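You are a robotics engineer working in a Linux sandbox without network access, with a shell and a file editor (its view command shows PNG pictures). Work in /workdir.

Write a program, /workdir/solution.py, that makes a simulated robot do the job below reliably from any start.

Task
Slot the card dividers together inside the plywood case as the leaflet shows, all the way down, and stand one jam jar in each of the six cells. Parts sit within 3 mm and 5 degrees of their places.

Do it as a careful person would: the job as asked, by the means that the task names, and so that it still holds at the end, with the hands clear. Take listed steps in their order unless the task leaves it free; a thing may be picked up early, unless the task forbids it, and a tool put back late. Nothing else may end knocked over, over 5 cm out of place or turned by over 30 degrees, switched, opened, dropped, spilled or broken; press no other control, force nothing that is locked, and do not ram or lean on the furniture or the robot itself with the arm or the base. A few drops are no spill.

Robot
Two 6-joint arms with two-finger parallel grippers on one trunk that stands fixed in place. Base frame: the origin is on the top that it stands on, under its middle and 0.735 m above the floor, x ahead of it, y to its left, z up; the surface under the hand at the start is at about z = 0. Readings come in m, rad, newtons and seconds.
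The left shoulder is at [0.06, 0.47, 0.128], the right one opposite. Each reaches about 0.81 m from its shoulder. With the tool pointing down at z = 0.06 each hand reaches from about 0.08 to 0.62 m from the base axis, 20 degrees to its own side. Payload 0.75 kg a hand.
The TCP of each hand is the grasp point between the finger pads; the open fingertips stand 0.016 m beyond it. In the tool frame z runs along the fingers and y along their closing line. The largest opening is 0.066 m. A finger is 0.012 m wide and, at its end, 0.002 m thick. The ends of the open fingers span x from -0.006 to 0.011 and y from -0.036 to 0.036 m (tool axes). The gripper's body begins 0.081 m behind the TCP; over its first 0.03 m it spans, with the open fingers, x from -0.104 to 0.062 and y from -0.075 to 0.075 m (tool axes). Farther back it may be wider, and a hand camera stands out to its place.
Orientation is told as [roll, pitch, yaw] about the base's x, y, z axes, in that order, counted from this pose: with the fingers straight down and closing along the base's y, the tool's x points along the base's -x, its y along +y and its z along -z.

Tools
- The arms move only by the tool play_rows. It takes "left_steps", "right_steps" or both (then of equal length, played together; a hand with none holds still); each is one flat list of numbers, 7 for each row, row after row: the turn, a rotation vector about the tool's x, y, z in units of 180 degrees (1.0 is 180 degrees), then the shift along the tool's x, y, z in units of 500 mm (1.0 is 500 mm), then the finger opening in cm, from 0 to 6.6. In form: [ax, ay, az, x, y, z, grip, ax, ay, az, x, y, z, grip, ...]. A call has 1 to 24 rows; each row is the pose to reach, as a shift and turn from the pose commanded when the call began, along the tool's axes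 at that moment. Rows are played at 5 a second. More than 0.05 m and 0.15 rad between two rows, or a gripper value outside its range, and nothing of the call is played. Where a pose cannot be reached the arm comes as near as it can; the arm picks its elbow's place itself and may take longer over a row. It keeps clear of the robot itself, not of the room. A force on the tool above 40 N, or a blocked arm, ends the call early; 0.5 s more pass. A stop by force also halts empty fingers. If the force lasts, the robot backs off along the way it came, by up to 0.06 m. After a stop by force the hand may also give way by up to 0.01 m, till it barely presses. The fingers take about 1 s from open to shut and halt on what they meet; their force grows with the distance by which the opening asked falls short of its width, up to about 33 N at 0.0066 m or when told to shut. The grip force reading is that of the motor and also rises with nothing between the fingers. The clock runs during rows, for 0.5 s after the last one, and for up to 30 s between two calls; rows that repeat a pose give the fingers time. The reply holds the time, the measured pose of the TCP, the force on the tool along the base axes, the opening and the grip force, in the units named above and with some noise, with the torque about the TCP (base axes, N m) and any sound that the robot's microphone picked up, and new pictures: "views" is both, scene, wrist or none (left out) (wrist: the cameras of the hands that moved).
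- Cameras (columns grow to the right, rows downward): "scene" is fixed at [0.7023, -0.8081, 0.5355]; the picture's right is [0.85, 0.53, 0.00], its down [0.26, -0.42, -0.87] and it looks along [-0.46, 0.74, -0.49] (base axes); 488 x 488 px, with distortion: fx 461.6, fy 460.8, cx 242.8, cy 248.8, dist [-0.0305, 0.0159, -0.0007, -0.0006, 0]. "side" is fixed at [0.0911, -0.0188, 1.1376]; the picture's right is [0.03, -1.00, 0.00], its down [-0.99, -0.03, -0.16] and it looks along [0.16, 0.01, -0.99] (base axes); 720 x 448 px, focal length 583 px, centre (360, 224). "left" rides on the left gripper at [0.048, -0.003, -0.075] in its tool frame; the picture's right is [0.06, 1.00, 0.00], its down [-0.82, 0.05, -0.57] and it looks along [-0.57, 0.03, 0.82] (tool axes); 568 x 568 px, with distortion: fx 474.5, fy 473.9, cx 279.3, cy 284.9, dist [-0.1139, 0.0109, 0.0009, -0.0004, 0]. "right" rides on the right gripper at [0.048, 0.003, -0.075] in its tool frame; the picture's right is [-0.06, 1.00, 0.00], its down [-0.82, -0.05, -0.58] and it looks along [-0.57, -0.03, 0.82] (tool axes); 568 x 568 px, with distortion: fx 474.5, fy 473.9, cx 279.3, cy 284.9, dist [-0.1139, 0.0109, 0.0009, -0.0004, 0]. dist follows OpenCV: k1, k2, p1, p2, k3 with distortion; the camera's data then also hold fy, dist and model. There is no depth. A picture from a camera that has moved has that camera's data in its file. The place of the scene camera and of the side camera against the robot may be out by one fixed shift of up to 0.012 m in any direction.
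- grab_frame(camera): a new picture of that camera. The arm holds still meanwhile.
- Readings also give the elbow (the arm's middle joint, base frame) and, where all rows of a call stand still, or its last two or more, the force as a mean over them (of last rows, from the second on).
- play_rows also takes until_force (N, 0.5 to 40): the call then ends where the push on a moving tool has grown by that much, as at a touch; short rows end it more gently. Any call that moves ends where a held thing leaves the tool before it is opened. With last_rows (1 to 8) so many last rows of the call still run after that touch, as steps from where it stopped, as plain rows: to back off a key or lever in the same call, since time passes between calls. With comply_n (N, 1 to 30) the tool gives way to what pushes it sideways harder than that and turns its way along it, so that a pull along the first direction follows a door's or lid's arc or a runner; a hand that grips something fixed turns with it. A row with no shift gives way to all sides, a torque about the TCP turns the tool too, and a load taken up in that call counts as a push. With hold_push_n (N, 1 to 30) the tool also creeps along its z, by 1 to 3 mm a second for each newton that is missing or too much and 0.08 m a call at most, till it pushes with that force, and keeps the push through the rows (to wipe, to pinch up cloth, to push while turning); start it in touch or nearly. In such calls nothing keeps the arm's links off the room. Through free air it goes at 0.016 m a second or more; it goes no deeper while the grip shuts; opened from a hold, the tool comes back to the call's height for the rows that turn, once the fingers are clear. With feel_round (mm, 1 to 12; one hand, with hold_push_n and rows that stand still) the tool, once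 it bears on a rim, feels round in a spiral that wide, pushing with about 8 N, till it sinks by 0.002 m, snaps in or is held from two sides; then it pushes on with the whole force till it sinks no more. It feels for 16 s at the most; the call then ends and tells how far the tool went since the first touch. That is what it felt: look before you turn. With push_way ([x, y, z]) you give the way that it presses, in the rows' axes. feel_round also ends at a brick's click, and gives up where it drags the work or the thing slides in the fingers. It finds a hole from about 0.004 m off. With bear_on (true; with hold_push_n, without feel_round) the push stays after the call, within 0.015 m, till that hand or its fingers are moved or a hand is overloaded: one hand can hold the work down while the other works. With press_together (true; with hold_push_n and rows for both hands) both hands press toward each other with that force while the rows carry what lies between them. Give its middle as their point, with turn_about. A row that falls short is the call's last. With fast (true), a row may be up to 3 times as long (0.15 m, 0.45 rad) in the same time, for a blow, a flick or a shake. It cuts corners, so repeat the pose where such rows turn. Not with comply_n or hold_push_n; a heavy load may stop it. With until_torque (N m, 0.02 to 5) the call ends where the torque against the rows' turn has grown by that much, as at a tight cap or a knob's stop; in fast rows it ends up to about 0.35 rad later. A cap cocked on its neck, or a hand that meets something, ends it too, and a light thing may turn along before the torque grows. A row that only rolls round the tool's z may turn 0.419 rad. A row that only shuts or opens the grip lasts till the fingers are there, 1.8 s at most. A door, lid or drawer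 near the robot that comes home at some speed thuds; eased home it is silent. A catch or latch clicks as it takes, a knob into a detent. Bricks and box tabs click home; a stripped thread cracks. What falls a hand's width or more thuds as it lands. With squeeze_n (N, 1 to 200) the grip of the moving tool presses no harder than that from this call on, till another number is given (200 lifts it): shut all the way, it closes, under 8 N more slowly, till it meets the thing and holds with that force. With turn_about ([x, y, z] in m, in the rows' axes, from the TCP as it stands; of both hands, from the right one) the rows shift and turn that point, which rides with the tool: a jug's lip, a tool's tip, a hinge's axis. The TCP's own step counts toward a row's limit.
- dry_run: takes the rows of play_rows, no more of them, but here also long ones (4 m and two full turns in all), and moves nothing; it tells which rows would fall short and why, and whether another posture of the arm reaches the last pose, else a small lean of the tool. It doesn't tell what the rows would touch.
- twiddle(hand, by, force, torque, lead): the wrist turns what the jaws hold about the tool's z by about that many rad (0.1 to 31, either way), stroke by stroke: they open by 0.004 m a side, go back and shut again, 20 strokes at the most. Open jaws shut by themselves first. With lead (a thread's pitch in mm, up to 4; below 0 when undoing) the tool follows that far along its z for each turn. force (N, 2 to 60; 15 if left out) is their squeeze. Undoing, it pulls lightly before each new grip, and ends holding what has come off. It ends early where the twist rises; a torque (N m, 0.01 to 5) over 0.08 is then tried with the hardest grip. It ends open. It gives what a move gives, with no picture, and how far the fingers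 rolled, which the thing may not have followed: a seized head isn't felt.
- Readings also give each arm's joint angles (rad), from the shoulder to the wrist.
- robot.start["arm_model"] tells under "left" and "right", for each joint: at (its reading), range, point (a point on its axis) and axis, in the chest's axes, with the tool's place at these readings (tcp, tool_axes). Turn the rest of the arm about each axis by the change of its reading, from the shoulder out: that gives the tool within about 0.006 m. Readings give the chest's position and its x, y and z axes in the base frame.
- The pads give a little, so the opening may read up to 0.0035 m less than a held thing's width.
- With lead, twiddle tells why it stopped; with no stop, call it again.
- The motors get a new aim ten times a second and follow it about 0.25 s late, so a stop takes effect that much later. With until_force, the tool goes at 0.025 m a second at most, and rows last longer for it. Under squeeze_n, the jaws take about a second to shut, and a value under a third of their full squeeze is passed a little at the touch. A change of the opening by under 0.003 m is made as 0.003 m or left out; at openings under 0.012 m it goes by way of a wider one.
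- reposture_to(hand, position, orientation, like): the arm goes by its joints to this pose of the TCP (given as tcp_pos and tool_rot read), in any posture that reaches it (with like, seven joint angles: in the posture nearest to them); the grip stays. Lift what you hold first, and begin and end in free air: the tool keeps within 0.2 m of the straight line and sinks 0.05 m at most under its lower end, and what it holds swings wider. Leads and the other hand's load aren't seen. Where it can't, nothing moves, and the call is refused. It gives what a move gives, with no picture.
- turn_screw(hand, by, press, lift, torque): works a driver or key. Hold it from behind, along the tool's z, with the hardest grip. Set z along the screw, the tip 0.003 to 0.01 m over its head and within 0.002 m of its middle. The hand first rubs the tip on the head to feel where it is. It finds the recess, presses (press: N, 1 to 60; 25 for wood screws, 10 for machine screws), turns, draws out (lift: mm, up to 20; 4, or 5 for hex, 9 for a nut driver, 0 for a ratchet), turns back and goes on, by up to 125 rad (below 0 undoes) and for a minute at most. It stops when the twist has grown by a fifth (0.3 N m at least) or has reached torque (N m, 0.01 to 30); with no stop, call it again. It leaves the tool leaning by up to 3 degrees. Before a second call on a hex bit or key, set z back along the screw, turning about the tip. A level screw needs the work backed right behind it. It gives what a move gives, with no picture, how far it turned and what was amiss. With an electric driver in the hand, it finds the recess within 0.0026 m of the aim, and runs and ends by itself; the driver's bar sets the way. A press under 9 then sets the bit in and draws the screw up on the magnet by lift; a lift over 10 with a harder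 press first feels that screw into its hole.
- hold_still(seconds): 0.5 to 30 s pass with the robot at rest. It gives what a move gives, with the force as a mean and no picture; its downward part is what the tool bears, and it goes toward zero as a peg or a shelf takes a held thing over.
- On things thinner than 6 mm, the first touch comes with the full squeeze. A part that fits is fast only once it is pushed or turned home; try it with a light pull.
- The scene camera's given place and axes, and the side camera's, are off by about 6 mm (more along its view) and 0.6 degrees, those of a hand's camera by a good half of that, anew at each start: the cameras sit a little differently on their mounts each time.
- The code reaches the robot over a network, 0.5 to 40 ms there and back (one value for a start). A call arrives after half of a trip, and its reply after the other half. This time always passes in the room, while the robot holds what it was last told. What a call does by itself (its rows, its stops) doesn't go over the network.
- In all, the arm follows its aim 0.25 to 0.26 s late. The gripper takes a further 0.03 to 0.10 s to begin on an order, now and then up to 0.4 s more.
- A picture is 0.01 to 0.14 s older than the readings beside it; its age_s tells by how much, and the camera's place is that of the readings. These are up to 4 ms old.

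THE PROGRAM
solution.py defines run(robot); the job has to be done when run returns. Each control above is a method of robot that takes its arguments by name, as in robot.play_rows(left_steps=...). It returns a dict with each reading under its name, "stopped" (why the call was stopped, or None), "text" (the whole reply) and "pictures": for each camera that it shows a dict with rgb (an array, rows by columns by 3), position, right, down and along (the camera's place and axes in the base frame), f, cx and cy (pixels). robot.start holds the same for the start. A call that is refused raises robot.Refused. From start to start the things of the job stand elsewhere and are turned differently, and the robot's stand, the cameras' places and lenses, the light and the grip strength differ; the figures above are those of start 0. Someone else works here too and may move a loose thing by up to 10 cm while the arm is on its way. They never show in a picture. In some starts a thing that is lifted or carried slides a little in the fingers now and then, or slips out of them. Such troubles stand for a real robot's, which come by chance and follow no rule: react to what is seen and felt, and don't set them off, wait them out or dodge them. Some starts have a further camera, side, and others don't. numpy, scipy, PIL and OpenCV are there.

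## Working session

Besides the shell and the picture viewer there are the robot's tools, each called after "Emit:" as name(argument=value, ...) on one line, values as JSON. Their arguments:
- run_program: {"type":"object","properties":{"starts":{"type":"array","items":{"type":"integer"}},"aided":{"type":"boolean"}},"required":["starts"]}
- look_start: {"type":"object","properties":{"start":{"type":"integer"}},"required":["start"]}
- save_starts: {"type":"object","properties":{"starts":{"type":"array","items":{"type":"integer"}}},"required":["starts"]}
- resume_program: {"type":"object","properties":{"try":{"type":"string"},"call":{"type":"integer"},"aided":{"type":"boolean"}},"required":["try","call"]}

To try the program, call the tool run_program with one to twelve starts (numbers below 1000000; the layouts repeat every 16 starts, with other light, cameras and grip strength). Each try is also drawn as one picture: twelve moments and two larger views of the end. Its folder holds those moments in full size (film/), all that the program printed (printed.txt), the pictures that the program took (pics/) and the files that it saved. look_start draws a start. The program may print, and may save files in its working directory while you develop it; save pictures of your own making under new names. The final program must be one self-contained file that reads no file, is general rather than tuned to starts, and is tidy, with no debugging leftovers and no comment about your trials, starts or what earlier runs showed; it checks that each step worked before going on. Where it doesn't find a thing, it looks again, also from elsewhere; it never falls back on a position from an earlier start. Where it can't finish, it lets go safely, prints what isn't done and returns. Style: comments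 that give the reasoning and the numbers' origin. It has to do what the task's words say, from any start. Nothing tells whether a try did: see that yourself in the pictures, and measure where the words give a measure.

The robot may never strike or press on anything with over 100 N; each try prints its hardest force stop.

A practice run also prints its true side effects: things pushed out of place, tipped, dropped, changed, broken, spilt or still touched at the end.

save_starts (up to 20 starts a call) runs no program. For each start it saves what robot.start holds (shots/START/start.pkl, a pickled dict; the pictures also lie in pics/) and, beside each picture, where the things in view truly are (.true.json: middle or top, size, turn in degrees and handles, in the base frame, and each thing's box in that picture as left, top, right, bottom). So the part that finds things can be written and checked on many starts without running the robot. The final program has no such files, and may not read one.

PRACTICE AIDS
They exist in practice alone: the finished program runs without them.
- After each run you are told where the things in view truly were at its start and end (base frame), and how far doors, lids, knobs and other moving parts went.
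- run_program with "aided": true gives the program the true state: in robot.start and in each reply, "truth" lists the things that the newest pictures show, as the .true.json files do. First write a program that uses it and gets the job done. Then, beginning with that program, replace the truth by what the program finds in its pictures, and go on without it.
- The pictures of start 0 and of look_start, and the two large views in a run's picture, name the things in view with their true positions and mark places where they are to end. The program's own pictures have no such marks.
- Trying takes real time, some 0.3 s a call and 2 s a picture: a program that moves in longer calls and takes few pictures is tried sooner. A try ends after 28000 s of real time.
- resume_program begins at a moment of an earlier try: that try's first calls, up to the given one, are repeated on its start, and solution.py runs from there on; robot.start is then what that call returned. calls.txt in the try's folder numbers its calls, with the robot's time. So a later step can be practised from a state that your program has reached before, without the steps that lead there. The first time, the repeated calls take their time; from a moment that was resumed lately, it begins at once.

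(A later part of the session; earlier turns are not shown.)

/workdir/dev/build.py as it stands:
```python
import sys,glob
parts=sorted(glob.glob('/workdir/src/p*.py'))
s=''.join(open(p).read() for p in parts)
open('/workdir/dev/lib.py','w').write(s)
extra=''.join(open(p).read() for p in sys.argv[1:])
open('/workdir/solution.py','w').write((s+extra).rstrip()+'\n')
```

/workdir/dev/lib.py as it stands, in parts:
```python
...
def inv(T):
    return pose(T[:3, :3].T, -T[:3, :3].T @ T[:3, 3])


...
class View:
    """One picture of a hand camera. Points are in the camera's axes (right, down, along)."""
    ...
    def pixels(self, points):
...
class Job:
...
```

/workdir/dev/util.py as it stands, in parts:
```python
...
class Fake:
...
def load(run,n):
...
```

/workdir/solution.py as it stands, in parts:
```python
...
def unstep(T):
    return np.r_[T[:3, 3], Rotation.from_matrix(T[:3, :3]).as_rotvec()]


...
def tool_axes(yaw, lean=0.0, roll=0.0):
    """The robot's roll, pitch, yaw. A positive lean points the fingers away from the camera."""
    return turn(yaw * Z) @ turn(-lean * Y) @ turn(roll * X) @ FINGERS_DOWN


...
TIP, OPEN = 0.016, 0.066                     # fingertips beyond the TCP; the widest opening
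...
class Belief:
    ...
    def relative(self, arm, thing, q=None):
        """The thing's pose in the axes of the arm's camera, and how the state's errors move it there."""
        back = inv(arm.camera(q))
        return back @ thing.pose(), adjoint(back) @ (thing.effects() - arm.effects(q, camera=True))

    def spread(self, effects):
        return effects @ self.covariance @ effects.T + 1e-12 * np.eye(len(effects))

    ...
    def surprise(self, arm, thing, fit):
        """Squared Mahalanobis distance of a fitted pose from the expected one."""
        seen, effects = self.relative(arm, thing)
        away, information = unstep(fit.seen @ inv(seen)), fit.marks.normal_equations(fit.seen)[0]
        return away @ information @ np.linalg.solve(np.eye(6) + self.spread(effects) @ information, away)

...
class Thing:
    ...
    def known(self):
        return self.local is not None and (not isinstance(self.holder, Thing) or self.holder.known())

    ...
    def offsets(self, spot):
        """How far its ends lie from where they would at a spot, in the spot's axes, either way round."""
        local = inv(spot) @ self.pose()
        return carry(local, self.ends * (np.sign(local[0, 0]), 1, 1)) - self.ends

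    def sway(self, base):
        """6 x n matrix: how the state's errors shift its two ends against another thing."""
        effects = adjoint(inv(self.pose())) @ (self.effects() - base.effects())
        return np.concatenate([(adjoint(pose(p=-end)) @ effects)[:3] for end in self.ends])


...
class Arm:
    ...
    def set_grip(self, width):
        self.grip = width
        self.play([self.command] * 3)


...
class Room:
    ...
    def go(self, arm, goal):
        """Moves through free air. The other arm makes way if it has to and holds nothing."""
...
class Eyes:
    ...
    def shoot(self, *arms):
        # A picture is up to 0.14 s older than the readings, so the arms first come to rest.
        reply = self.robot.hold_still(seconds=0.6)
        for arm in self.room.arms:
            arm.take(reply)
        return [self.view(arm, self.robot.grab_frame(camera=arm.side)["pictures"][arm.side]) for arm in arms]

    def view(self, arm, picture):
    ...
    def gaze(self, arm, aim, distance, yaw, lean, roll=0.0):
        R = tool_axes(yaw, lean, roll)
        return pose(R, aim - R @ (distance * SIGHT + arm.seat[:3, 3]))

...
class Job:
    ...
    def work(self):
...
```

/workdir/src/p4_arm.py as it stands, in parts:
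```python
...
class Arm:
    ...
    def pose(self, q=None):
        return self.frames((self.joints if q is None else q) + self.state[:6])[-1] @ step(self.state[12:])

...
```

```bash
cd /workdir/dev; cat > t16.py <<'E'
from util import *
# start pictures in which a hand is seen well (scene camera or other hand)
out=[]
for st in range(16):
    start=pickle.load(open(f'/workdir/shots/{st}/start.pkl','rb')); job=Job(Fake(start))
    for cam in ('left','right','scene'):
        pic=start['pictures'][cam]; v=View(pic,None); C=pose(np.c_[pic['right'],pic['down'],pic['along']],pic['position'])
        for a in job.room.arms:
            if a.side==cam: continue
            T=inv(C)@a.pose(); p=T[:3,3]; u=v.pixels(p)
            if p[2]>.05 and (u>40).all() and (u<v.size-40).all():
                d=p/norm(p)@T[:3,:3]; out.append((round(p[2]/v.f[0]*1000,2),st,cam,a.side,d.round(2)))
for o in sorted(out,key=lambda o:o[0]):
    if abs(o[4][0])>.7: print(o)
E
python3 t16.py; ls ../runs/*/pics | head -20; cat ex3.py
```

```text
(np.float64(1.67), 10, 'scene', 'left', array([-0.83, -0.43,  0.36]))
(np.float64(1.75), 3, 'scene', 'right', array([-0.84,  0.34,  0.42]))
(np.float64(1.85), 4, 'scene', 'right', array([-0.8 ,  0.5 ,  0.33]))
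(np.float64(1.99), 1, 'scene', 'right', array([-0.82,  0.52,  0.23]))
../runs/002_start0/pics:
000_left.json
000_left.png
000_right.json
000_right.png
000_scene.json
000_scene.png
000_side.json
000_side.png
003_left.json
003_left.png
005_left.json
005_left.png
008_left.json
008_left.png
010_left.json
010_left.png
012_left.json
012_left.png
014_left.json
def Rz(a): return Rot.from_rotvec([0,0,a]).as_matrix()
def Ry(a): return Rot.from_rotvec([0,a,0]).as_matrix()
def ik(side,p,R):
    sg=1 if side=='left' else -1
    sh=np.array([0.06,0.47*sg,0.128]); w=np.array(p)-0.1997*R[:,2]-sh
    az=np.arctan2(w[1],w[0]); r=np.hypot(w[0],w[1]); d=np.linalg.norm(w)
    a,b=np.hypot(.3,.06),0.3
    up=np.arctan2(r,w[2])-np.arccos((a*a+d*d-b*b)/(2*a*d)); fo=up+np.pi-np.arccos((a*a+b*b-d*d)/(2*a*b))
    M=(Rz(az)@Ry(fo)).T@R
    return np.array([az,up-0.1974,fo-up+0.1974,np.arctan2(M[1,2],M[0,2]),np.arccos(M[2,2]),np.arctan2(M[2,1],-M[2,0])])
def fk(side,q):
    sg=1 if side=='left' else -1
    R=Rz(q[0])@Ry(q[1]); p=np.array([0.06,0.47*sg,0.128])+R@[.06,0,.3]; R=R@Ry(q[2]); p=p+R@[0,0,.3]; R=R@Rz(q[3])@Ry(q[4])@Rz(q[5])
    return p+.1997*R[:,2],R
def run(robot):
    np.set_printoptions(linewidth=200,suppress=True)
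    log=[]; L=Arm(robot,'left',log); Arm(robot,'right',log).go([.3,-.45,.3],rpy(0,0,0),quiet=True)
    p=[0.33,0.05,0.18]; R=rpy(0,0,0); q0=ik('left',p,R)
    def rep(t,qc): print(t,'cmd',np.round((qc-q0)*1000,1),'meas',np.round((ik('left',L.p,L.R)-q0)*1000,1),'F',L.d['left_force'],'t',L.d['time_s'])
    L.go(p,R,quiet=True); rep('arr',q0)
    for s in (0.5,0.5,1,2,4,8,16):
        L.take(robot.hold_still(seconds=s)); rep('hold',q0)
    for k in [4,8,12,16,20,24,28,24,20,16,12,8,4,0,-4,-8,0]:
        q=q0+k*1e-3; L.go(*fk('left',q),quiet=True); rep('step',q)
    for s in (1,2,4):
        L.take(robot.hold_still(seconds=s)); rep('hold',q0)
    for i in range(3):
        L.go(p,R,quiet=True); rep('same',q0)
```

```bash
cd /workdir; cat > dev/dbg.py <<'E'

# ======== development hooks
import pickle, time, traceback, os, builtins
np.set_printoptions(linewidth=200, suppress=True, precision=1)
DBG = dict(n=0, job=None, truth=None, calls=[], save=True, t0=time.time(), ncall=0, last={}, seat=None, log=open('log.txt', 'w'))
def log(*a): builtins.print(*a, file=DBG['log'], flush=True)
def print(*a): log(*a); builtins.print(*a)
def mm(v): return '[' + ' '.join('%.1f' % x for x in np.ravel(v) * 1000) + ']'
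def snapshot(job):
    r = job.room; who = lambda h: None if h is None else h.side if isinstance(h, Arm) else r.things.index(h)
    return dict(cov=r.belief.covariance.astype(np.float64), blocks=[(who(o), b.start, b.stop) for o, b in r.belief.blocks.items()],
                arms={a.side: dict(state=a.state.copy(), joints=a.joints.copy(), read=a.read.copy(), width=a.width, seat=a.seat, load=who(a.load), grip=a.grip) for a in r.arms},
                things=[(who(t.holder), None if t.local is None else t.local.copy()) for t in r.things], seats={who(t): s for t, s in job.seats.items()})
class Spy:
    def __init__(s, robot): s.r = robot; s.start = robot.start; s.Refused = robot.Refused
    def __getattr__(s, name):
        def call(**kw):
            d = getattr(s.r, name)(**kw); DBG['ncall'] += 1
            if d.get('truth') and d.get('pictures'): DBG['truth'] = d['truth']
            if 'time_s' in d: DBG['time'] = d['time_s']
            if 'left_force' in d: DBG['last'] = d
            odd = [l for l in d.get('text', '').split('\n') if name != 'grab_frame' and not l.startswith(('time_s', 'left_', 'right_', 'chest', 'left joints', 'right joints'))]
            if odd: log('  ![%d %s]' % (DBG['ncall'], name), ' | '.join(odd)[:300])
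            DBG['calls'].append((name, kw, {k: v for k, v in d.items() if k not in ('pictures', 'truth', 'text')}))
            return d
        return call
def hook(cls, name):
    def deco(f):
        old = getattr(cls, name); setattr(cls, name, lambda self, *a, **k: f(lambda *b, **c: old(self, *b, **c), self, *a, **k))
    return deco
def idx(t): return '%s#%d' % (t.name.split()[0], DBG['job'].room.things.index(t))
@hook(Eyes, 'view')
def _(old, self, arm, picture):
    v = old(arm, picture)
    if DBG['job'] is not None:
        DBG['n'] += 1; v.n = DBG['n']
        if DBG['save']:
            pic = {k: x for k, x in picture.items() if k != 'rgb'}
            pickle.dump(dict(side=arm.side, pic=pic, png=cv2.imencode('.png', picture['rgb'])[1], snap=snapshot(DBG['job']), truth=DBG['truth'], call=DBG['ncall']), open('v%03d.pkl' % v.n, 'wb'))
    return v
@hook(Eyes, 'fit')
def _(old, self, view, thing, *a):
    f = old(view, thing, *a); DBG.setdefault('fits', []).append(f)
    if f and thing.known(): f.note = 's %.0f %s' % (self.belief.surprise(view.arm, thing, f), mm(unstep(inv(self.belief.relative(view.arm, thing)[0]) @ f.seen)))
    return f
def best():
    f = max((f for f in DBG['fits'] if f), key=lambda f: f.quality, default=None)
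    return '-' if f is None else 'n %d q %.2f %s' % (len(f.marks), f.quality, getattr(f, 'note', ''))
@hook(Eyes, 'track')
def _(old, self, view, thing):
    DBG['fits'] = []; ok = old(view, thing); log('  v%d %s track %s: %s' % (view.n, view.arm.side[0], idx(thing), ok), best()); return ok
@hook(Eyes, 'hunt')
def _(old, self, view, thing, *a):
    DBG['fits'] = []; ok = old(view, thing, *a)
    if DBG['fits']: log('  v%d %s hunt %s: %s' % (view.n, view.arm.side[0], idx(thing), ok), best(), '(%d)' % len(DBG['fits']), mm(thing.pose()[:3, 3]) if ok else '')
    return ok
@hook(Arm, 'line')
def _(old, self, goal, *a, **k):
    old(goal, *a, **k)
    if DBG['seat'] is not None and self.load:
        o = self.load.offsets(DBG['job'].case.pose() @ DBG['seat']); d = DBG['last']
        log('    c%d' % DBG['ncall'], mm(o[0]), mm(o[1]), 'behind %.1f' % ((self.pose() - goal)[2, 3] * 1000), 'F', d[self.side + '_force'])
def stamp(): return '@%d t%.0f r%.0f' % (DBG['ncall'], DBG.get('time', 0), time.time() - DBG['t0'])
def g2s(g): return '%+.0f/%+.2f/%.0f' % ((g[:3, 3] + TIP * g[:3, 2])[0] * 1000, -np.arcsin(np.clip(g[2, 0], -1, 1)), (g[:3, 3] + TIP * g[:3, 2])[2] * 1000)
@hook(Job, 'close_on')
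def _(old, self, arm, part, grip):
    log('CLOSE', arm.side, idx(part), g2s(grip), stamp()); old(arm, part, grip); log('  took', mm(unstep(part.local @ grip)), arm.width, arm.squeeze)
@hook(Job, 'insert')
def _(old, self, arm, seat, rise):
    log('INSERT', arm.side, idx(arm.load), mm(seat[:2, 3]), 'rise', mm(rise), stamp()); DBG['seat'] = seat
    try: return old(arm, seat, rise)
    finally: DBG['seat'] = None
@hook(Job, 'wiggle')
def _(old, self, arm, at, height, *a):
    h = old(arm, at, height, *a); DBG['wig'] = DBG.get('wig', 0) + 1; log('  WIGGLE', mm(height), '->', mm(h)); return h
@hook(Job, 'see_load')
def _(old, self, arm, base, *a):
    old(arm, base, *a); log('  sigma', mm(np.sqrt(np.diag(self.belief.spread(arm.load.sway(base))))))
@hook(Job, 'inspect')
def _(old, self, arm, part, seat):
    o = old(arm, part, seat); print(idx(part), mm(seat[:2, 3]), 'w%d' % DBG.pop('wig', 0), None if o is None else mm(o), stamp()); return o
def start_job(robot):
    job = DBG['job'] = Job(Spy(robot)); pickle.dump({k: v for k, v in robot.start.items() if k != 'truth'}, open('start.pkl', 'wb')); return job
def end_job():
    job = DBG['job']; pickle.dump(DBG['calls'], open('calls.pkl', 'wb')); pickle.dump(snapshot(job), open('end.pkl', 'wb'))
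    for a in job.room.arms: log(a.side, np.degrees(a.state[:6]), a.state[6:9] * 1000, np.degrees(a.state[9:12]))
    print('END', stamp(), 'pictures', DBG['n'], 'cpu %.0f' % time.process_time())
E
cat > dev/e2.py <<'E'
def finger_pictures(job):
    room = job.room; aim = np.array([0.27, 0.06, 0.24])
    room.go(room.left, pose(tool_axes(0), aim - 0.02 * Z))
    room.go(room.right, job.eyes.gaze(room.right, aim + 0.02 * Z, 0.27, 1.2, 0.95))
    for yaw, w in ((1.2, 0.066), (1.2, 0.0), (1.2 - np.pi, 0.0), (1.2 - np.pi, 0.066), (1.2 - np.pi / 2, 0.024)):
        room.left.grip = w
        room.go(room.left, pose(tool_axes(yaw), aim - 0.02 * Z)); room.left.set_grip(w)
        log('finger picture', job.eyes.shoot(room.right)[0].n, room.left.width, room.left.squeeze)
    room.left.set_grip(OPEN)
@hook(Job, 'survey')
def _(old, self):
    old()
    try: finger_pictures(self)
    except Exception: log(traceback.format_exc())
E
cat > dev/e3.py <<'E'
def run(robot):
    job = start_job(robot)
    try:
        job.work()
    except Exception:
        log(traceback.format_exc()); print(traceback.format_exc()[-200:])
    end_job()
E
python3 dev/build.py dev/dbg.py dev/e2.py dev/e3.py; python3 -c "
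import ast;ast.parse(open('solution.py').read())"; python3 -m pyflakes solution.py 2>&1 | head
```

```text
python3.13: No module named pyflakes
```

Emit:
run_program(starts=[3,8], aided=true)

```text
start 3: the program ran to its end; ended at 1737 s after 1014 calls; force stops 0; side effects: none; picture: runs/007_start3/film.png
truly, at the start (base frame, m): plywood jar case middle [0.232, 0.098, 0.05], turned 12.0 degrees; long divider middle [0.299, 0.347, 0.041], turned -27.0 degrees; long divider middle [0.283, 0.315, 0.041], turned -27.0 degrees; long divider middle [0.267, 0.283, 0.041], turned -27.0 degrees; cross divider middle [0.306, 0.586, 0.041], turned 5.0 degrees; cross divider middle [0.309, 0.551, 0.041], turned 5.0 degrees; cross divider middle [0.312, 0.515, 0.041], turned 5.0 degrees; cross divider middle [0.315, 0.479, 0.041], turned 5.0 degrees; plum jam jar middle [0.167, -0.09, 0.044], turned -28.0 degrees; plum jam jar middle [0.105, -0.234, 0.044], turned -156.0 degrees; plum jam jar middle [0.37, -0.329, 0.044], turned 176.0 degrees; plum jam jar middle [0.284, -0.193, 0.044], turned 158.0 degrees; plum jam jar middle [0.429, 0.142, 0.044], turned -103.0 degrees; plum jam jar middle [0.356, -0.086, 0.044], turned -129.0 degrees; narrow divider stand middle [0.283, 0.315, 0.012], turned -117.0 degrees; masking tape roll middle [0.7, -0.42, 0.012], turned -65.0 degrees
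truly, at the end (base frame, m): plywood jar case middle [0.232, 0.098, 0.05], turned 12.0 degrees; long divider middle [0.232, 0.098, 0.042], turned 12.0 degrees; long divider middle [0.245, 0.038, 0.042], turned 12.0 degrees; long divider middle [0.218, 0.159, 0.042], turned 12.0 degrees; cross divider middle [0.323, 0.117, 0.042], turned -78.0 degrees; cross divider middle [0.141, 0.078, 0.042], turned -78.0 degrees; cross divider middle [0.263, 0.104, 0.042], turned -77.0 degrees; cross divider middle [0.202, 0.091, 0.042], turned -77.0 degrees; plum jam jar middle [0.224, 0.125, 0.053], turned 13.0 degrees; plum jam jar middle [0.166, 0.113, 0.053], turned 180.0 degrees; plum jam jar middle [0.18, 0.055, 0.053], turned -142.0 degrees; plum jam jar middle [0.299, 0.083, 0.053], turned 170.0 degrees; plum jam jar middle [0.286, 0.138, 0.053], turned -86.0 degrees; plum jam jar middle [0.239, 0.07, 0.053], turned -116.0 degrees; wide divider stand middle [0.311, 0.532, 0.012], turned -85.0 degrees; narrow divider stand middle [0.283, 0.315, 0.012], turned -117.0 degrees
long#3 [0.0 0.0] w0 [0.7 0.2 0.6 0.7 0.4 0.1] @247 t439 r324
long#4 [0.0 -62.0] w0 [-0.0 -0.2 0.8 -0.0 -0.1 0.5] @297 t520 r402
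long#5 [0.0 62.0] w0 [0.8 -0.1 0.8 0.8 0.0 0.6] @342 t586 r466
cross#6 [-31.0 0.0] w0 [-0.1 0.0 0.9 -0.1 -0.1 0.6] @396 t672 r551
cross#7 [31.0 0.0] w0 [-0.1 0.9 -0.1 -0.1 0.9 0.1] @447 t750 r628
cross#8 [-93.0 0.0] w0 [-0.7 0.7 -0.2 -0.7 0.7 0.7] @499 t842 r719
cross#9 [93.0 0.0] w0 [-0.4 0.5 2.0 -0.4 0.0 -0.0] @547 t930 r805
jar#11 [62.0 31.0] w0 [0.1 -1.0 -0.6 -0.0 -2.4 -0.7] @610 t1029 r900
Trying again: the held jar and the case weren't both made out.
Trying again: the held jar and the case weren't both made out.
jar#12 [0.0 31.0] w0 [-0.9 -0.9 -1.4 -3.3 -2.1 -1.5] @706 t1192 r1076
jar#13 [62.0 -31.0] w0 [0.2 0.8 -0.5 0.4 2.8 -0.5] @765 t1292 r1167
jar#15 [-62.0 31.0] w0 [0.3 0.2 -0.9 2.4 -0.5 -0.9] @823 t1391 r1264
jar#10 [0.0 -31.0] w3 [0.9 1.0 -1.0 2.0 2.5 -1.0] @903 t1533 r1407
Trying again: the jar stuck 24 mm above its seat.
jar#14 [-62.0 -31.0] w6 [1.1 -1.0 -1.2 2.4 -2.7 -1.2] @1010 t1721 r1598
END @1014 t1737 r1610 pictures 145 cpu 127

start 8: the program ran to its end; ended at 1799 s after 1063 calls; force stops 0; side effects: none; picture: runs/007_start8/film.png
truly, at the start (base frame, m): plywood jar case middle [0.285, 0.114, 0.05], turned 169.0 degrees; long divider middle [0.266, 0.368, 0.041], turned -5.0 degrees; long divider middle [0.263, 0.333, 0.041], turned -5.0 degrees; long divider middle [0.26, 0.297, 0.041], turned -5.0 degrees; cross divider middle [0.386, 0.554, 0.041], turned -11.0 degrees; cross divider middle [0.379, 0.519, 0.041], turned -11.0 degrees; cross divider middle [0.372, 0.483, 0.041], turned -11.0 degrees; cross divider middle [0.365, 0.448, 0.041], turned -11.0 degrees; plum jam jar middle [0.329, -0.059, 0.044], turned -75.0 degrees; plum jam jar middle [0.395, -0.29, 0.044], turned -94.0 degrees; plum jam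 jar middle [0.145, -0.191, 0.044], turned -87.0 degrees; plum jam jar middle [0.431, -0.058, 0.044], turned 144.0 degrees; plum jam jar middle [0.156, -0.113, 0.044], turned 95.0 degrees; plum jam jar middle [0.264, -0.159, 0.044], turned -143.0 degrees; narrow divider stand middle [0.263, 0.333, 0.012], turned -95.0 degrees; wide divider stand middle [0.376, 0.501, 0.012], turned -101.0 degrees
truly, at the end (base frame, m): plywood jar case middle [0.285, 0.113, 0.05], turned 169.0 degrees; long divider middle [0.286, 0.113, 0.042], turned -11.0 degrees; long divider middle [0.298, 0.174, 0.042], turned -11.0 degrees; long divider middle [0.274, 0.052, 0.042], turned -11.0 degrees; cross divider middle [0.194, 0.131, 0.042], turned -101.0 degrees; cross divider middle [0.376, 0.095, 0.042], turned -101.0 degrees; cross divider middle [0.255, 0.12, 0.042], turned -101.0 degrees; cross divider middle [0.316, 0.107, 0.042], turned -101.0 degrees; plum jam jar middle [0.292, 0.141, 0.053], turned -66.0 degrees; plum jam jar middle [0.219, 0.098, 0.053], turned -87.0 degrees; plum jam jar middle [0.279, 0.081, 0.053], turned -106.0 degrees; plum jam jar middle [0.342, 0.073, 0.053], turned 154.0 degrees; plum jam jar middle [0.354, 0.129, 0.053], turned 123.0 degrees; plum jam jar middle [0.23, 0.154, 0.053], turned -56.0 degrees; wide divider stand middle [0.376, 0.501, 0.012], turned -101.0 degrees; narrow divider stand middle [0.263, 0.333, 0.012], turned -95.0 degrees
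long#3 [0.0 0.0] w0 [-0.3 -0.3 0.1 -0.3 -0.4 0.5] @213 t369 r275
long#4 [0.0 -62.0] w0 [-0.8 -0.3 -0.0 -0.8 -0.1 0.5] @257 t434 r341
long#5 [0.0 62.0] w0 [0.7 -0.6 0.7 0.7 -0.4 0.8] @306 t514 r419
cross#9 [-31.0 0.0] w0 [0.7 0.5 0.3 0.7 0.2 1.2] @359 t595 r502
cross#8 [31.0 0.0] w0 [-0.5 -0.3 0.8 -0.5 -0.4 1.3] @408 t669 r579
cross#7 [-93.0 0.0] w0 [-0.2 -0.0 1.0 -0.2 -0.0 1.3] @455 t744 r657
cross#6 [93.0 0.0] w0 [-0.4 -2.0 -1.6 -0.4 -1.9 -1.4] @500 t815 r726
jar#15 [-62.0 -31.0] w0 [-0.0 -0.9 0.7 -0.0 -2.7 0.7] @560 t919 r839
Trying again: the jar wasn't seen where it had been.
Trying again: the jar wasn't seen where it had been.
Trying again: the jar wasn't seen where it had been.
Trying again: the jar wasn't seen where it had been.
Trying again: the jar wasn't seen where it had been.
Trying again: the jar wasn't seen where it had been.
Trying again: the jar wasn't seen where it had been.
Trying again: the jar wasn't seen where it had been.
jar#11 [0.0 -31.0] w0 [-0.8 -1.3 -0.6 -1.4 -3.2 -0.7] @710 t1157 r1055
Trying again: there is no spot to pass a jar on.
Trying again: the held jar and the case weren't both made out.
jar#13 [62.0 -31.0] w0 None @799 t1343 r1284
Trying again: the held jar and the case weren't both made out.
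jar#10 [-62.0 31.0] w0 [0.7 0.8 -0.7 2.3 1.5 -0.7] @882 t1482 r1428
jar#14 [0.0 31.0] w0 [0.5 0.3 -2.0 1.4 -0.2 -2.0] @940 t1578 r1520
Trying again: the jar stuck 9 mm above its seat.
jar#12 [62.0 31.0] w4 [1.1 0.9 -1.1 1.3 3.0 -1.1] @1060 t1788 r1765
END @1063 t1799 r1773 pictures 159 cpu 194
```

View /workdir/runs/007_start3/film.png

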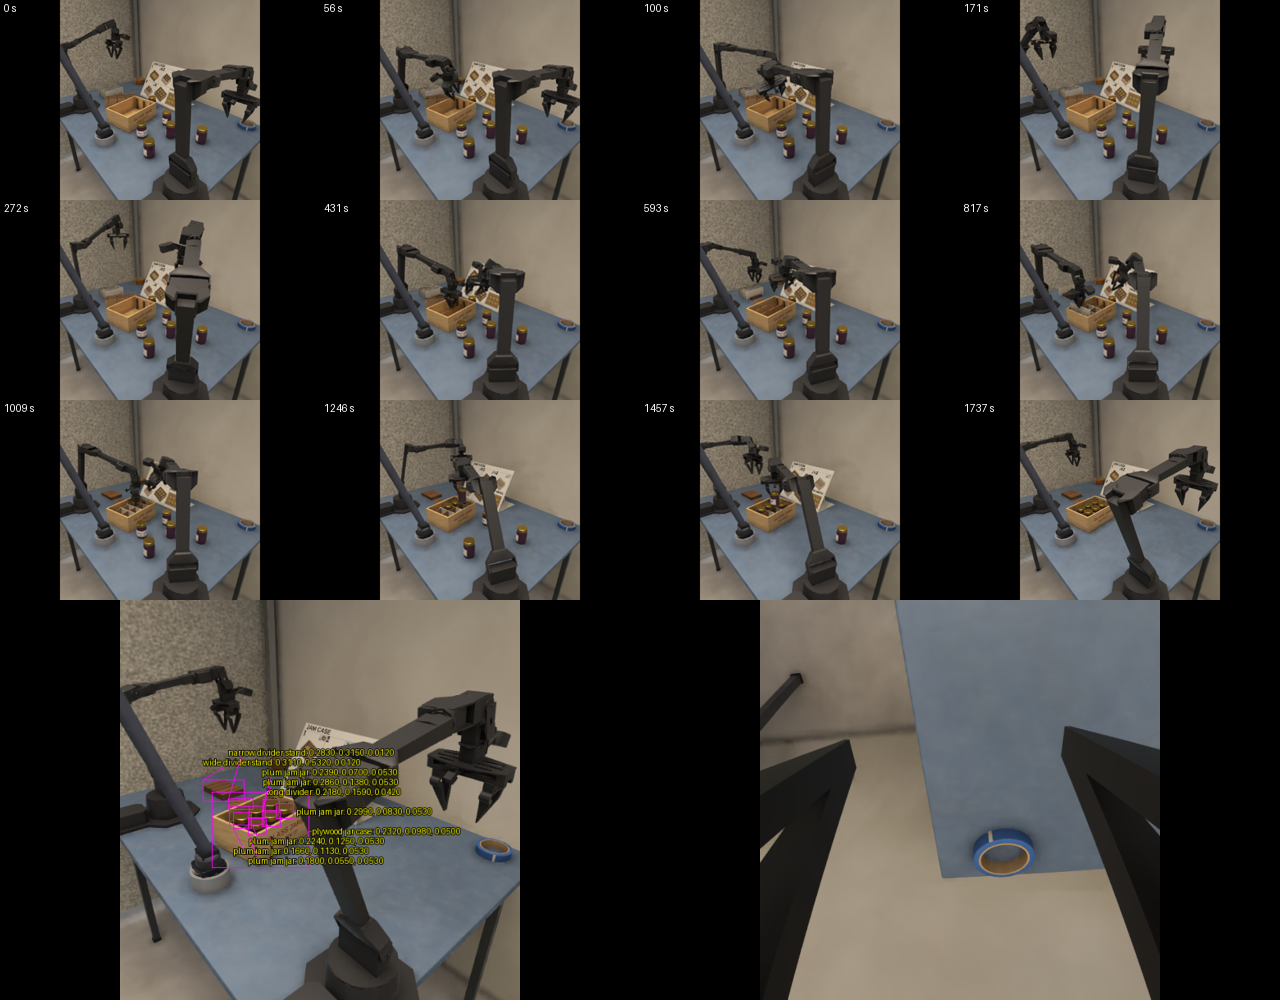

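```bash
cd /workdir; grep -n "finger pic" runs/007_start3/log.txt; awk '/^CLOSE.*long#3/,/^long#4/' runs/007_start3/log.txt | cut -c1-150;  awk '/^CLOSE.*jar#13/,/^jar#13/' runs/007_start3/log.txt | cut -c1-150; awk '/^CLOSE.*jar#14/,/^jar#14/' runs/007_start3/log.txt | cut -c1-150
```

```text
59:finger picture 48 0.0659 0.0
60:finger picture 49 0.0 19.5
61:finger picture 50 0.0 19.6
62:finger picture 51 0.0659 0.0
63:finger picture 52 0.024 0.0
CLOSE left long#3 +0/-0.00/52 @203 t374 r258
  took [-0.4 0.0 -0.8 0.0 -2.5 0.0] 0.0019 27.2
INSERT left long#3 [0.0 0.0] rise [0.0] @210 t387 r269
  v55 r track case#0: True n 350 q 0.82 s 1 [-0.8 -0.1 -0.3 1.4 0.0 -0.4]
  v55 r track long#3: True n 219 q 0.70 s 0 [-0.2 0.6 0.8 4.3 0.9 -0.9]
  v56 l track long#3: True n 202 q 0.85 s 0 [0.2 0.1 0.0 1.2 -0.2 -0.4]
  v56 l track case#0: True n 236 q 0.95 s 1 [0.4 0.1 -0.4 0.4 -0.6 2.2]
  sigma [0.3 0.4 0.4 0.3 0.4 0.5]
    c217 [0.0 -0.0 104.7] [0.0 0.5 105.1] behind -1.1 F [3.5, -8.6, 2.6]
    c218 [0.1 -0.4 97.4] [0.1 -0.1 97.7] behind -3.7 F [4.0, -8.4, 2.2]
    c219 [0.1 -0.4 97.5] [0.1 -0.1 97.8] behind 0.0 F [-0.2, 0.8, -2.4]
    c220 [-0.3 1.0 96.9] [-0.3 1.3 96.7] behind 2.8 F [2.5, -5.9, 2.4]
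    c221 [-0.3 0.8 95.0] [-0.3 1.1 94.8] behind 1.7 F [2.1, -6.1, 2.7]
    c222 [0.6 -0.8 87.6] [0.6 -0.3 88.3] behind -1.8 F [-1.6, 2.1, -0.5]
    c223 [0.3 -0.6 86.0] [0.3 -0.0 86.7] behind 0.2 F [0.5, 0.7, 0.9]
    c224 [-1.4 -1.3 83.3] [-1.4 -0.3 82.2] behind 0.2 F [1.5, -5.6, 2.1]
    c225 [-0.8 -0.4 79.6] [-0.8 0.4 79.1] behind 0.3 F [0.5, -1.9, 3.3]
    c226 [-0.8 -0.2 74.2] [-0.8 -0.4 73.9] behind -1.6 F [0.0, 1.3, 0.8]
    c227 [-0.9 -0.5 72.1] [-0.9 -0.7 71.8] behind -0.1 F [1.7, -2.2, -0.2]
    c228 [-0.7 0.8 67.9] [-0.7 0.7 67.6] behind -0.6 F [0.1, -0.6, 3.4]
    c229 [-0.6 0.3 64.6] [-0.6 0.4 64.2] behind -0.3 F [1.0, -1.3, 2.7]
    c230 [-0.5 0.2 61.4] [-0.5 0.4 61.0] behind 0.2 F [0.4, -2.0, 3.4]
    c231 [-0.1 -0.2 53.3] [-0.1 -0.1 53.8] behind -0.1 F [0.8, -1.1, 3.6]
    c232 [-0.1 0.3 45.4] [-0.1 0.4 45.8] behind -0.4 F [0.9, 0.2, 4.3]
    c233 [0.0 -0.1 36.5] [0.0 -0.0 37.3] behind -1.5 F [0.6, 0.8, 2.6]
    c234 [-0.1 0.0 32.0] [-0.1 -0.2 32.3] behind 1.4 F [1.7, -2.8, 1.4]
    c235 [0.0 -0.0 21.3] [0.0 -0.2 21.8] behind -1.7 F [1.5, -1.1, 1.9]
    c236 [-0.2 -0.2 14.8] [-0.2 0.0 15.2] behind -0.6 F [-0.2, 0.0, 2.8]
    c237 [-0.3 -1.2 6.2] [-0.3 -0.8 6.9] behind -1.5 F [-0.1, 0.3, 1.5]
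    c238 [-0.4 0.3 3.2] [-0.4 -0.1 3.1] behind 0.5 F [2.1, -3.7, 1.7]
    c239 [-0.4 0.1 0.5] [-0.4 0.3 0.5] behind 1.7 F [-2.8, 3.7, 7.2]
    c240 [-0.5 0.2 0.5] [-0.5 0.3 0.5] behind 5.5 F [-1.3, 4.0, 16.0]
    c241 [-0.4 0.1 0.6] [-0.4 0.3 0.6] behind 0.1 F [-0.2, -0.1, -0.7]
  v57 l track case#0: True n 545 q 0.78 s 0 [0.6 -0.3 0.3 -1.7 -0.9 1.5]
  v57 l hunt long#3: True n 199 q 0.85 s 1 [0.8 0.2 0.5 0.5 1.5 0.6] (5) [229.4 97.0 9.0]
long#3 [0.0 0.0] w0 [0.7 0.2 0.6 0.7 0.4 0.1] @247 t439 r324
  v58 l track narrow#1: True n 667 q 0.86 s 1 [-0.1 -0.1 0.5 -1.6 0.1 1.9]
  v59 l track narrow#1: True n 707 q 0.86 s 2 [0.3 -0.2 -0.5 1.2 -0.3 1.0]
CLOSE left long#4 +0/-0.00/52 @254 t452 r337
  took [1.2 0.0 -1.2 0.0 0.2 0.0] 0.0019 27.0
INSERT left long#4 [0.0 -62.0] rise [33.0] @261 t465 r347
  v60 r track case#0: True n 213 q 0.85 s 0 [-0.4 -0.1 0.0 0.2 1.2 -2.4]
  v60 r track long#4: True n 146 q 0.87 s 0 [-0.5 0.5 0.6 6.9 3.5 -0.9]
  v61 l track long#4: True n 203 q 0.71 s 0 [0.2 0.1 -0.1 -0.6 -0.9 0.2]
  v61 l track case#0: True n 147 q 0.73 s 1 [0.4 0.6 -0.1 2.3 -1.3 -0.9]
  sigma [0.4 0.4 0.6 0.4 0.4 0.7]
    c271 [-0.9 2.2 106.7] [-1.0 2.8 106.5] behind 0.6 F [1.5, -4.4, 3.6]
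    c272 [-0.3 -1.1 102.5] [-0.3 -0.4 102.4] behind -1.0 F [0.3, -2.2, 0.3]
    c273 [-1.0 1.2 101.9] [-1.0 0.3 101.7] behind 1.5 F [0.3, -5.1, 2.8]
    c274 [-0.3 -0.9 96.5] [-0.3 -0.9 96.9] behind -0.5 F [0.9, -4.6, 3.0]
    c275 [-0.4 -0.1 95.4] [-0.4 -0.1 95.4] behind 1.4 F [0.9, -3.1, 2.0]
    c276 [-0.4 -1.1 91.8] [-0.4 -1.0 92.1] behind -0.2 F [0.9, -2.4, 2.5]
    c277 [-0.1 -0.4 88.7] [-0.1 -0.2 88.7] behind -0.1 F [2.1, -5.1, 3.0]
    c278 [-0.2 0.4 87.2] [-0.2 0.6 87.4] behind 1.7 F [2.0, -3.1, 3.0]
    c279 [-0.1 -0.7 78.9] [-0.1 -0.3 79.2] behind -3.2 F [0.6, 0.1, 2.9]
    c280 [0.2 -1.2 75.7] [0.2 0.5 76.0] behind -3.2 F [2.7, -9.8, 0.0]
    c281 [0.1 -0.2 71.0] [0.1 0.0 71.4] behind -0.9 F [3.8, -8.6, 3.0]
    c282 [0.2 0.1 69.2] [0.2 0.1 69.5] behind 1.0 F [2.4, -7.8, 1.8]
    c283 [0.2 0.4 65.6] [0.2 0.5 66.4] behind 1.3 F [0.7, -1.4, 3.9]
    c284 [-0.6 0.6 63.3] [-0.6 1.0 63.2] behind 2.3 F [0.7, -1.3, 4.3]
    c285 [-0.5 0.9 58.6] [-0.5 1.0 58.9] behind 2.9 F [0.2, -1.0, 3.1]
    c286 [-0.6 0.6 50.9] [-0.6 0.9 51.2] behind 2.6 F [1.5, -1.4, 2.7]
    c287 [-1.0 0.6 43.4] [-1.0 1.3 43.6] behind 2.5 F [1.1, -2.1, 4.3]
    c288 [-0.9 -0.0 41.7] [-0.9 0.7 41.9] behind 1.8 F [-0.9, 5.5, -0.7]
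    c289 [-0.9 0.3 38.6] [-0.9 1.2 38.3] behind 2.0 F [0.8, -2.1, 2.8]
    c290 [-0.5 -0.0 35.2] [-0.5 0.9 35.4] behind 2.3 F [0.8, -2.7, 2.7]
    c291 [-0.7 -1.1 35.4] [-0.7 -0.2 35.5] behind 0.1 F [0.0, -1.1, -1.2]
  v62 l track case#0: True n 425 q 0.89 s 1 [0.5 1.0 -0.7 1.9 -1.7 1.3]
  v62 l hunt long#4: True n 168 q 0.94 s 0 [-0.1 -0.1 0.7 -0.5 1.5 1.0] (5) [244.0 37.7 9.0]
long#4 [0.0 -62.0] w0 [-0.0 -0.2 0.8 -0.0 -0.1 0.5] @297 t520 r402
CLOSE right jar#13 +3/+0.42/73 @713 t1204 r1085
  took [-0.9 0.0 -0.4 -0.0 -1.5 0.0] 0.0499 26.9
INSERT right jar#13 [62.0 -31.0] rise [0.0] @720 t1217 r1094
  v117 l track case#0: True n 299 q 0.81 s 0 [0.1 -1.3 0.0 -0.2 0.6 -1.1]
  v117 l track jar#13: True n 55 q 0.59 s 1 [-0.6 -3.5 0.3 -14.7 1.0 -1.4]
  v118 l track case#0: True n 256 q 0.67 s 1 [-0.9 -0.1 -0.1 -1.8 -0.1 -0.1]
  v118 l track jar#13: False n 39 q 0.31 s 0 [0.2 0.1 -0.1 2.1 -1.2 0.2]
  v118 l hunt jar#13: False n 40 q 0.65 s 34 [6.7 7.7 4.4 65.2 -56.5 -0.5] (18) 
  v119 l track case#0: True n 225 q 0.71 s 2 [0.1 -1.2 0.7 0.0 -0.8 1.7]
  v119 l track jar#13: False n 50 q 0.51 s 1 [-0.2 0.6 0.6 -0.0 -2.0 -0.3]
  v119 l hunt jar#13: False n 50 q 0.64 s 7 [-4.5 -3.8 -2.0 -5.8 4.4 -0.2] (18) 
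  sigma [0.9 1.4 0.8 0.6 1.3 0.8]
    c734 [1.2 0.4 101.6] [1.8 1.3 101.5] behind -4.4 F [6.2, 15.8, 1.1]
    c735 [1.9 -0.3 97.4] [1.9 -0.0 97.4] behind -0.4 F [7.1, 18.5, 1.6]
    c736 [1.6 0.5 93.9] [1.1 0.2 93.9] behind -0.1 F [7.2, 17.9, 1.0]
    c737 [0.9 0.4 88.5] [0.5 0.3 88.5] behind 1.6 F [1.6, 3.8, -2.5]
    c738 [0.6 0.7 81.5] [0.3 0.7 81.5] behind 1.5 F [4.5, 9.9, 1.2]
    c739 [0.2 0.2 76.2] [0.9 -0.4 76.2] behind -1.9 F [5.0, 11.1, 1.4]
    c740 [1.1 -0.3 75.7] [1.1 -0.3 75.7] behind 0.9 F [5.0, 12.0, -0.1]
    c741 [0.0 -0.6 72.0] [0.3 -0.6 72.0] behind 0.6 F [4.9, 10.5, 0.0]
    c742 [-0.5 0.9 70.1] [-0.6 1.0 70.1] behind 2.1 F [4.4, 9.1, 0.3]
    c743 [-0.7 -0.2 64.6] [-0.6 -0.0 64.6] behind -2.2 F [4.2, 9.8, 0.1]
    c744 [-0.3 0.1 63.8] [-0.4 0.1 63.8] behind 0.4 F [4.0, 9.3, -0.7]
    c745 [-1.0 -0.9 61.1] [-0.8 -0.6 61.1] behind 1.0 F [4.4, 9.8, -0.2]
    c746 [-0.6 -0.2 54.9] [-0.4 -0.3 54.9] behind -1.8 F [3.7, 11.0, 0.3]
    c747 [0.2 0.6 54.0] [0.1 0.2 54.0] behind 0.7 F [2.3, 5.3, 0.4]
    c748 [-0.3 0.1 49.4] [-0.5 -0.1 49.4] behind -0.6 F [1.8, 4.5, 1.0]
    c749 [-2.0 -0.8 41.9] [-1.5 -0.7 41.9] behind -0.6 F [-3.8, -7.2, -3.4]
    c750 [-1.9 -0.7 35.6] [-1.6 -0.8 35.6] behind -0.0 F [0.0, 1.2, -0.4]
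    c751 [-1.4 -1.3 31.9] [-1.3 -1.4 31.9] behind 3.2 F [0.6, 1.0, 0.7]
    c752 [-0.5 -0.5 25.8] [-0.6 -0.8 25.8] behind 4.0 F [0.0, 0.5, 0.6]
    c753 [-1.4 -0.2 18.7] [-1.5 -0.7 18.7] behind 3.8 F [0.4, -0.5, 0.6]
    c754 [-2.5 -1.7 7.3] [-2.3 -1.7 7.3] behind -0.7 F [-3.7, -9.1, -2.9]
    c755 [-2.2 -0.3 6.8] [-1.8 -0.7 6.8] behind 2.6 F [-4.1, -10.1, -2.4]
    c756 [-0.9 -0.5 3.2] [-1.3 -1.0 3.2] behind 2.1 F [-1.4, -2.6, -1.1]
    c757 [-0.2 0.0 1.7] [-0.7 -0.5 1.7] behind 3.7 F [-3.0, -6.9, -2.2]
    c758 [-1.1 0.3 -0.8] [-1.1 -0.2 -0.8] behind 4.2 F [-4.8, -12.9, -1.7]
    c759 [-1.4 0.7 -0.8] [-1.2 0.0 -0.8] behind 0.0 F [2.6, 5.8, -3.1]
  v120 r track case#0: True n 258 q 0.72 s 0 [0.1 -0.1 -0.2 -0.2 -0.0 2.2]
  v120 r hunt jar#13: True n 83 q 0.76 s 2 [0.3 1.1 -0.7 -20.3 1.6 -0.0] (1) [298.3 82.1 8.9]
jar#13 [62.0 -31.0] w0 [0.2 0.8 -0.5 0.4 2.8 -0.5] @765 t1292 r1167
CLOSE right jar#14 +1/+0.14/72 @911 t1546 r1415
  took [-0.2 0.0 -0.8 -0.0 -1.6 -0.0] 0.0493 27.1
INSERT right jar#14 [-62.0 -31.0] rise [0.0] @918 t1559 r1425
  v139 l track case#0: True n 232 q 0.86 s 1 [0.9 0.6 -0.6 2.2 -2.0 0.3]
  v139 l track jar#14: False n 40 q 0.47 s 1 [-2.8 -1.9 1.2 -12.3 17.1 -0.3]
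  v139 l hunt jar#14: False n 41 q 0.45 s 1 [-3.2 -1.7 1.4 -11.7 23.8 -0.1] (18) 
  v140 l track case#0: True n 303 q 0.82 s 1 [-0.0 0.5 -0.8 1.5 -0.4 -2.1]
  v140 l track jar#14: True n 39 q 0.64 s 1 [-2.4 -2.6 1.9 -17.7 16.6 -0.5]
  v141 l track case#0: True n 216 q 0.79 s 0 [-0.6 -0.5 0.3 0.2 0.9 -0.4]
  v141 l track jar#14: False n 58 q 0.48 s 0 [-0.5 0.3 0.1 -0.8 6.1 -0.1]
  v141 l hunt jar#14: False n 55 q 0.48 s 3 [-2.7 -0.5 -0.6 -7.4 18.4 1.0] (18) 
  sigma [0.8 1.3 0.8 0.7 1.1 0.8]
    c932 [0.5 -0.8 102.9] [1.2 -0.5 102.9] behind -3.1 F [4.2, 17.5, 2.2]
    c933 [0.1 1.2 99.0] [0.4 1.2 99.0] behind -0.9 F [4.3, 18.1, 0.6]
    c934 [-0.5 -0.0 96.3] [-0.4 -0.1 96.3] behind -0.7 F [3.3, 17.9, 1.1]
    c935 [-1.5 -0.9 90.0] [-1.0 -0.7 90.0] behind -4.0 F [0.0, -2.1, -6.1]
    c936 [1.1 0.9 88.8] [0.9 0.5 88.8] behind 3.8 F [0.7, 8.2, -0.2]
    c937 [1.5 1.1 80.8] [1.1 0.7 80.8] behind 0.8 F [3.8, 17.1, 1.2]
    c938 [0.7 0.2 75.6] [0.7 0.1 75.6] behind -1.9 F [-0.2, 1.5, -4.5]
    c939 [0.9 0.4 74.7] [0.8 0.2 74.7] behind 0.4 F [1.8, 10.8, 2.1]
    c940 [0.1 -0.1 68.6] [0.2 -0.0 68.6] behind -2.6 F [0.9, 3.5, -4.0]
    c941 [-1.1 -0.7 67.0] [-0.6 -0.5 67.0] behind -1.0 F [2.1, 11.5, -1.2]
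    c942 [0.3 0.2 61.7] [0.4 0.1 61.7] behind -1.9 F [3.3, 13.6, 0.8]
    c943 [0.3 0.2 61.6] [0.4 0.1 61.6] behind 1.4 F [1.1, 10.9, 1.3]
    c944 [-0.3 0.2 58.5] [-0.1 0.2 58.5] behind 1.7 F [1.9, 11.2, 0.5]
    c945 [-0.7 -0.1 55.6] [-0.5 -0.2 55.6] behind 2.2 F [2.3, 11.3, 0.0]
    c946 [0.3 0.6 52.8] [0.1 0.3 52.8] behind 2.8 F [1.1, 4.4, 1.3]
    c947 [0.7 0.5 46.9] [0.5 0.2 46.9] behind 1.6 F [0.9, 6.4, 1.4]
    c948 [0.9 0.5 41.2] [0.6 -0.0 41.2] behind 3.4 F [1.0, 5.7, 0.2]
    c949 [0.3 -0.2 33.5] [-0.0 -0.5 33.5] behind 3.1 F [1.3, 2.1, -0.8]
    c950 [1.1 0.6 28.1] [0.3 -0.0 28.1] behind 5.1 F [0.3, 2.4, 0.3]
    c951 [-0.4 -0.6 29.8] [-0.6 -0.9 29.8] behind 5.4 F [-2.8, -12.2, -5.1]
  WIGGLE [29.8] -> [28.0]
    c953 [0.7 -0.2 26.8] [0.1 -0.6 26.8] behind 5.5 F [-1.6, -5.6, -1.7]
    c954 [-0.2 -0.8 27.7] [-0.5 -1.0 27.7] behind 4.9 F [-0.3, -1.4, -0.8]
  WIGGLE [27.7] -> [25.8]
    c956 [-0.2 -0.2 25.2] [-0.6 -0.5 25.2] behind 5.4 F [-1.1, -2.3, -1.7]
    c957 [-0.0 -0.8 26.8] [-0.3 -0.9 26.8] behind 5.4 F [-2.2, -11.4, -5.2]
  WIGGLE [26.8] -> [27.0]
    c959 [0.9 0.6 27.4] [0.4 0.2 27.4] behind 6.8 F [-2.7, -9.7, -3.3]
    c960 [1.1 0.8 27.4] [0.5 0.4 27.4] behind 3.6 F [-0.2, 0.7, -1.3]
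    c961 [0.3 -0.1 25.3] [-0.1 -0.4 25.3] behind 5.1 F [0.0, -3.5, -2.1]
  WIGGLE [25.3] -> [24.1]
Trying again: the jar stuck 24 mm above its seat.
INSERT right jar#14 [-62.0 -31.0] rise [0.0] @963 t1645 r1518
  v142 l track case#0: True n 243 q 0.82 s 0 [0.1 -0.1 0.4 0.8 0.7 0.3]
  v142 l track jar#14: True n 54 q 0.65 s 1 [-2.8 -0.0 -0.9 -0.5 16.1 0.1]
  v143 l track case#0: True n 315 q 0.84 s 1 [-0.8 0.7 -0.7 2.4 0.4 -0.7]
  v143 l track jar#14: True n 46 q 0.55 s 1 [1.2 0.3 0.7 -1.6 3.8 0.1]
  v144 l track case#0: True n 321 q 0.81 s 1 [-0.0 0.3 -0.7 1.0 -0.1 -0.6]
  v144 l track jar#14: True n 33 q 0.56 s 0 [0.0 -0.0 -0.0 0.3 -0.7 -0.0]
  sigma [0.6 0.5 0.4 0.4 0.5 0.4]
    c975 [1.4 -0.7 105.5] [1.7 -0.5 105.5] behind -0.5 F [4.5, 17.5, 2.4]
    c976 [-0.1 -0.4 100.9] [0.1 -0.1 100.9] behind -0.8 F [5.2, 17.9, 2.3]
    c977 [1.0 0.3 97.5] [0.7 0.3 97.5] behind -0.3 F [3.9, 17.1, 1.8]
    c978 [1.2 0.6 94.9] [0.9 0.6 94.9] behind 0.9 F [1.5, 12.0, 0.7]
    c979 [1.9 -3.5 85.8] [2.0 -3.2 85.8] behind -1.7 F [3.7, 17.0, 1.0]
    c980 [-0.6 -0.7 79.0] [-0.4 -0.4 79.0] behind -1.0 F [3.5, 11.7, 0.8]
    c981 [0.4 -1.0 75.9] [0.5 -0.8 75.9] behind 0.6 F [1.7, 9.8, 0.5]
    c982 [0.7 -1.4 71.5] [0.6 -1.2 71.5] behind -0.2 F [1.5, 10.2, 0.0]
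    c983 [2.4 -0.8 68.2] [1.9 -0.8 68.2] behind 0.2 F [2.6, 12.0, 0.1]
    c984 [1.4 -0.3 63.6] [1.1 -0.4 63.6] behind -1.0 F [3.0, 12.2, -0.1]
    c985 [1.0 -0.5 61.9] [0.9 -0.7 61.9] behind 1.0 F [1.8, 7.1, -2.0]
    c986 [0.3 0.9 59.8] [0.1 0.7 59.8] behind 2.5 F [3.2, 10.2, -0.2]
    c987 [1.5 -0.3 54.8] [1.1 -0.5 54.8] behind 1.2 F [-0.4, -0.6, -2.0]
    c988 [0.8 -1.0 50.6] [0.7 -1.1 50.6] behind 0.6 F [1.2, 5.8, 0.7]
    c989 [1.3 -0.6 45.7] [0.8 -0.7 45.7] behind 2.2 F [-1.5, -4.6, -2.7]
    c990 [1.0 -0.2 40.1] [0.6 -0.6 40.1] behind 3.7 F [-0.9, -1.9, -1.6]
    c991 [1.4 1.0 35.5] [0.6 0.3 35.5] behind 6.2 F [0.1, -0.1, 1.6]
    c992 [-0.4 -0.7 35.0] [-0.6 -0.8 35.0] behind 3.2 F [-1.6, -9.5, -4.5]
    c993 [1.0 0.5 32.7] [0.7 0.1 32.7] behind 4.6 F [-1.6, -4.0, -0.4]
  WIGGLE [32.7] -> [28.8]
    c995 [0.8 1.0 26.2] [0.1 0.3 26.2] behind 4.3 F [0.1, 3.3, 1.0]
    c996 [0.8 0.6 19.0] [0.3 0.2 19.0] behind 4.1 F [-0.4, -2.7, -1.0]
    c997 [0.8 0.8 13.7] [0.1 0.2 13.7] behind 5.7 F [0.0, 1.5, 0.9]
    c998 [-1.2 -0.6 13.6] [-1.2 -0.7 13.6] behind 3.7 F [-2.7, -11.7, -4.6]
    c999 [0.8 0.1 11.5] [0.1 -0.2 11.4] behind 5.3 F [0.2, -0.2, -0.1]
  WIGGLE [11.5] -> [10.2]
    c1001 [1.0 0.5 10.5] [0.3 -0.0 10.5] behind 4.0 F [0.2, 1.1, -0.2]
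    c1002 [0.8 0.6 6.6] [0.3 0.2 6.6] behind 4.0 F [-0.4, -1.7, 0.6]
    c1003 [0.9 -0.0 3.5] [0.2 -0.3 3.5] behind 4.7 F [1.1, 3.0, 0.6]
    c1004 [0.1 -0.9 3.3] [-0.4 -1.1 3.3] behind -0.2 F [-0.8, -3.2, -6.0]
  v145 r track case#0: True n 343 q 0.76 s 1 [-0.1 2.1 -0.3 -0.1 -0.7 -3.2]
  v145 r hunt jar#14: True n 113 q 0.75 s 4 [1.5 -1.1 -1.3 17.4 11.3 0.2] (1) [178.9 56.1 7.6]
jar#14 [-62.0 -31.0] w6 [1.1 -1.0 -1.2 2.4 -2.7 -1.2] @1010 t1721 r1598
```

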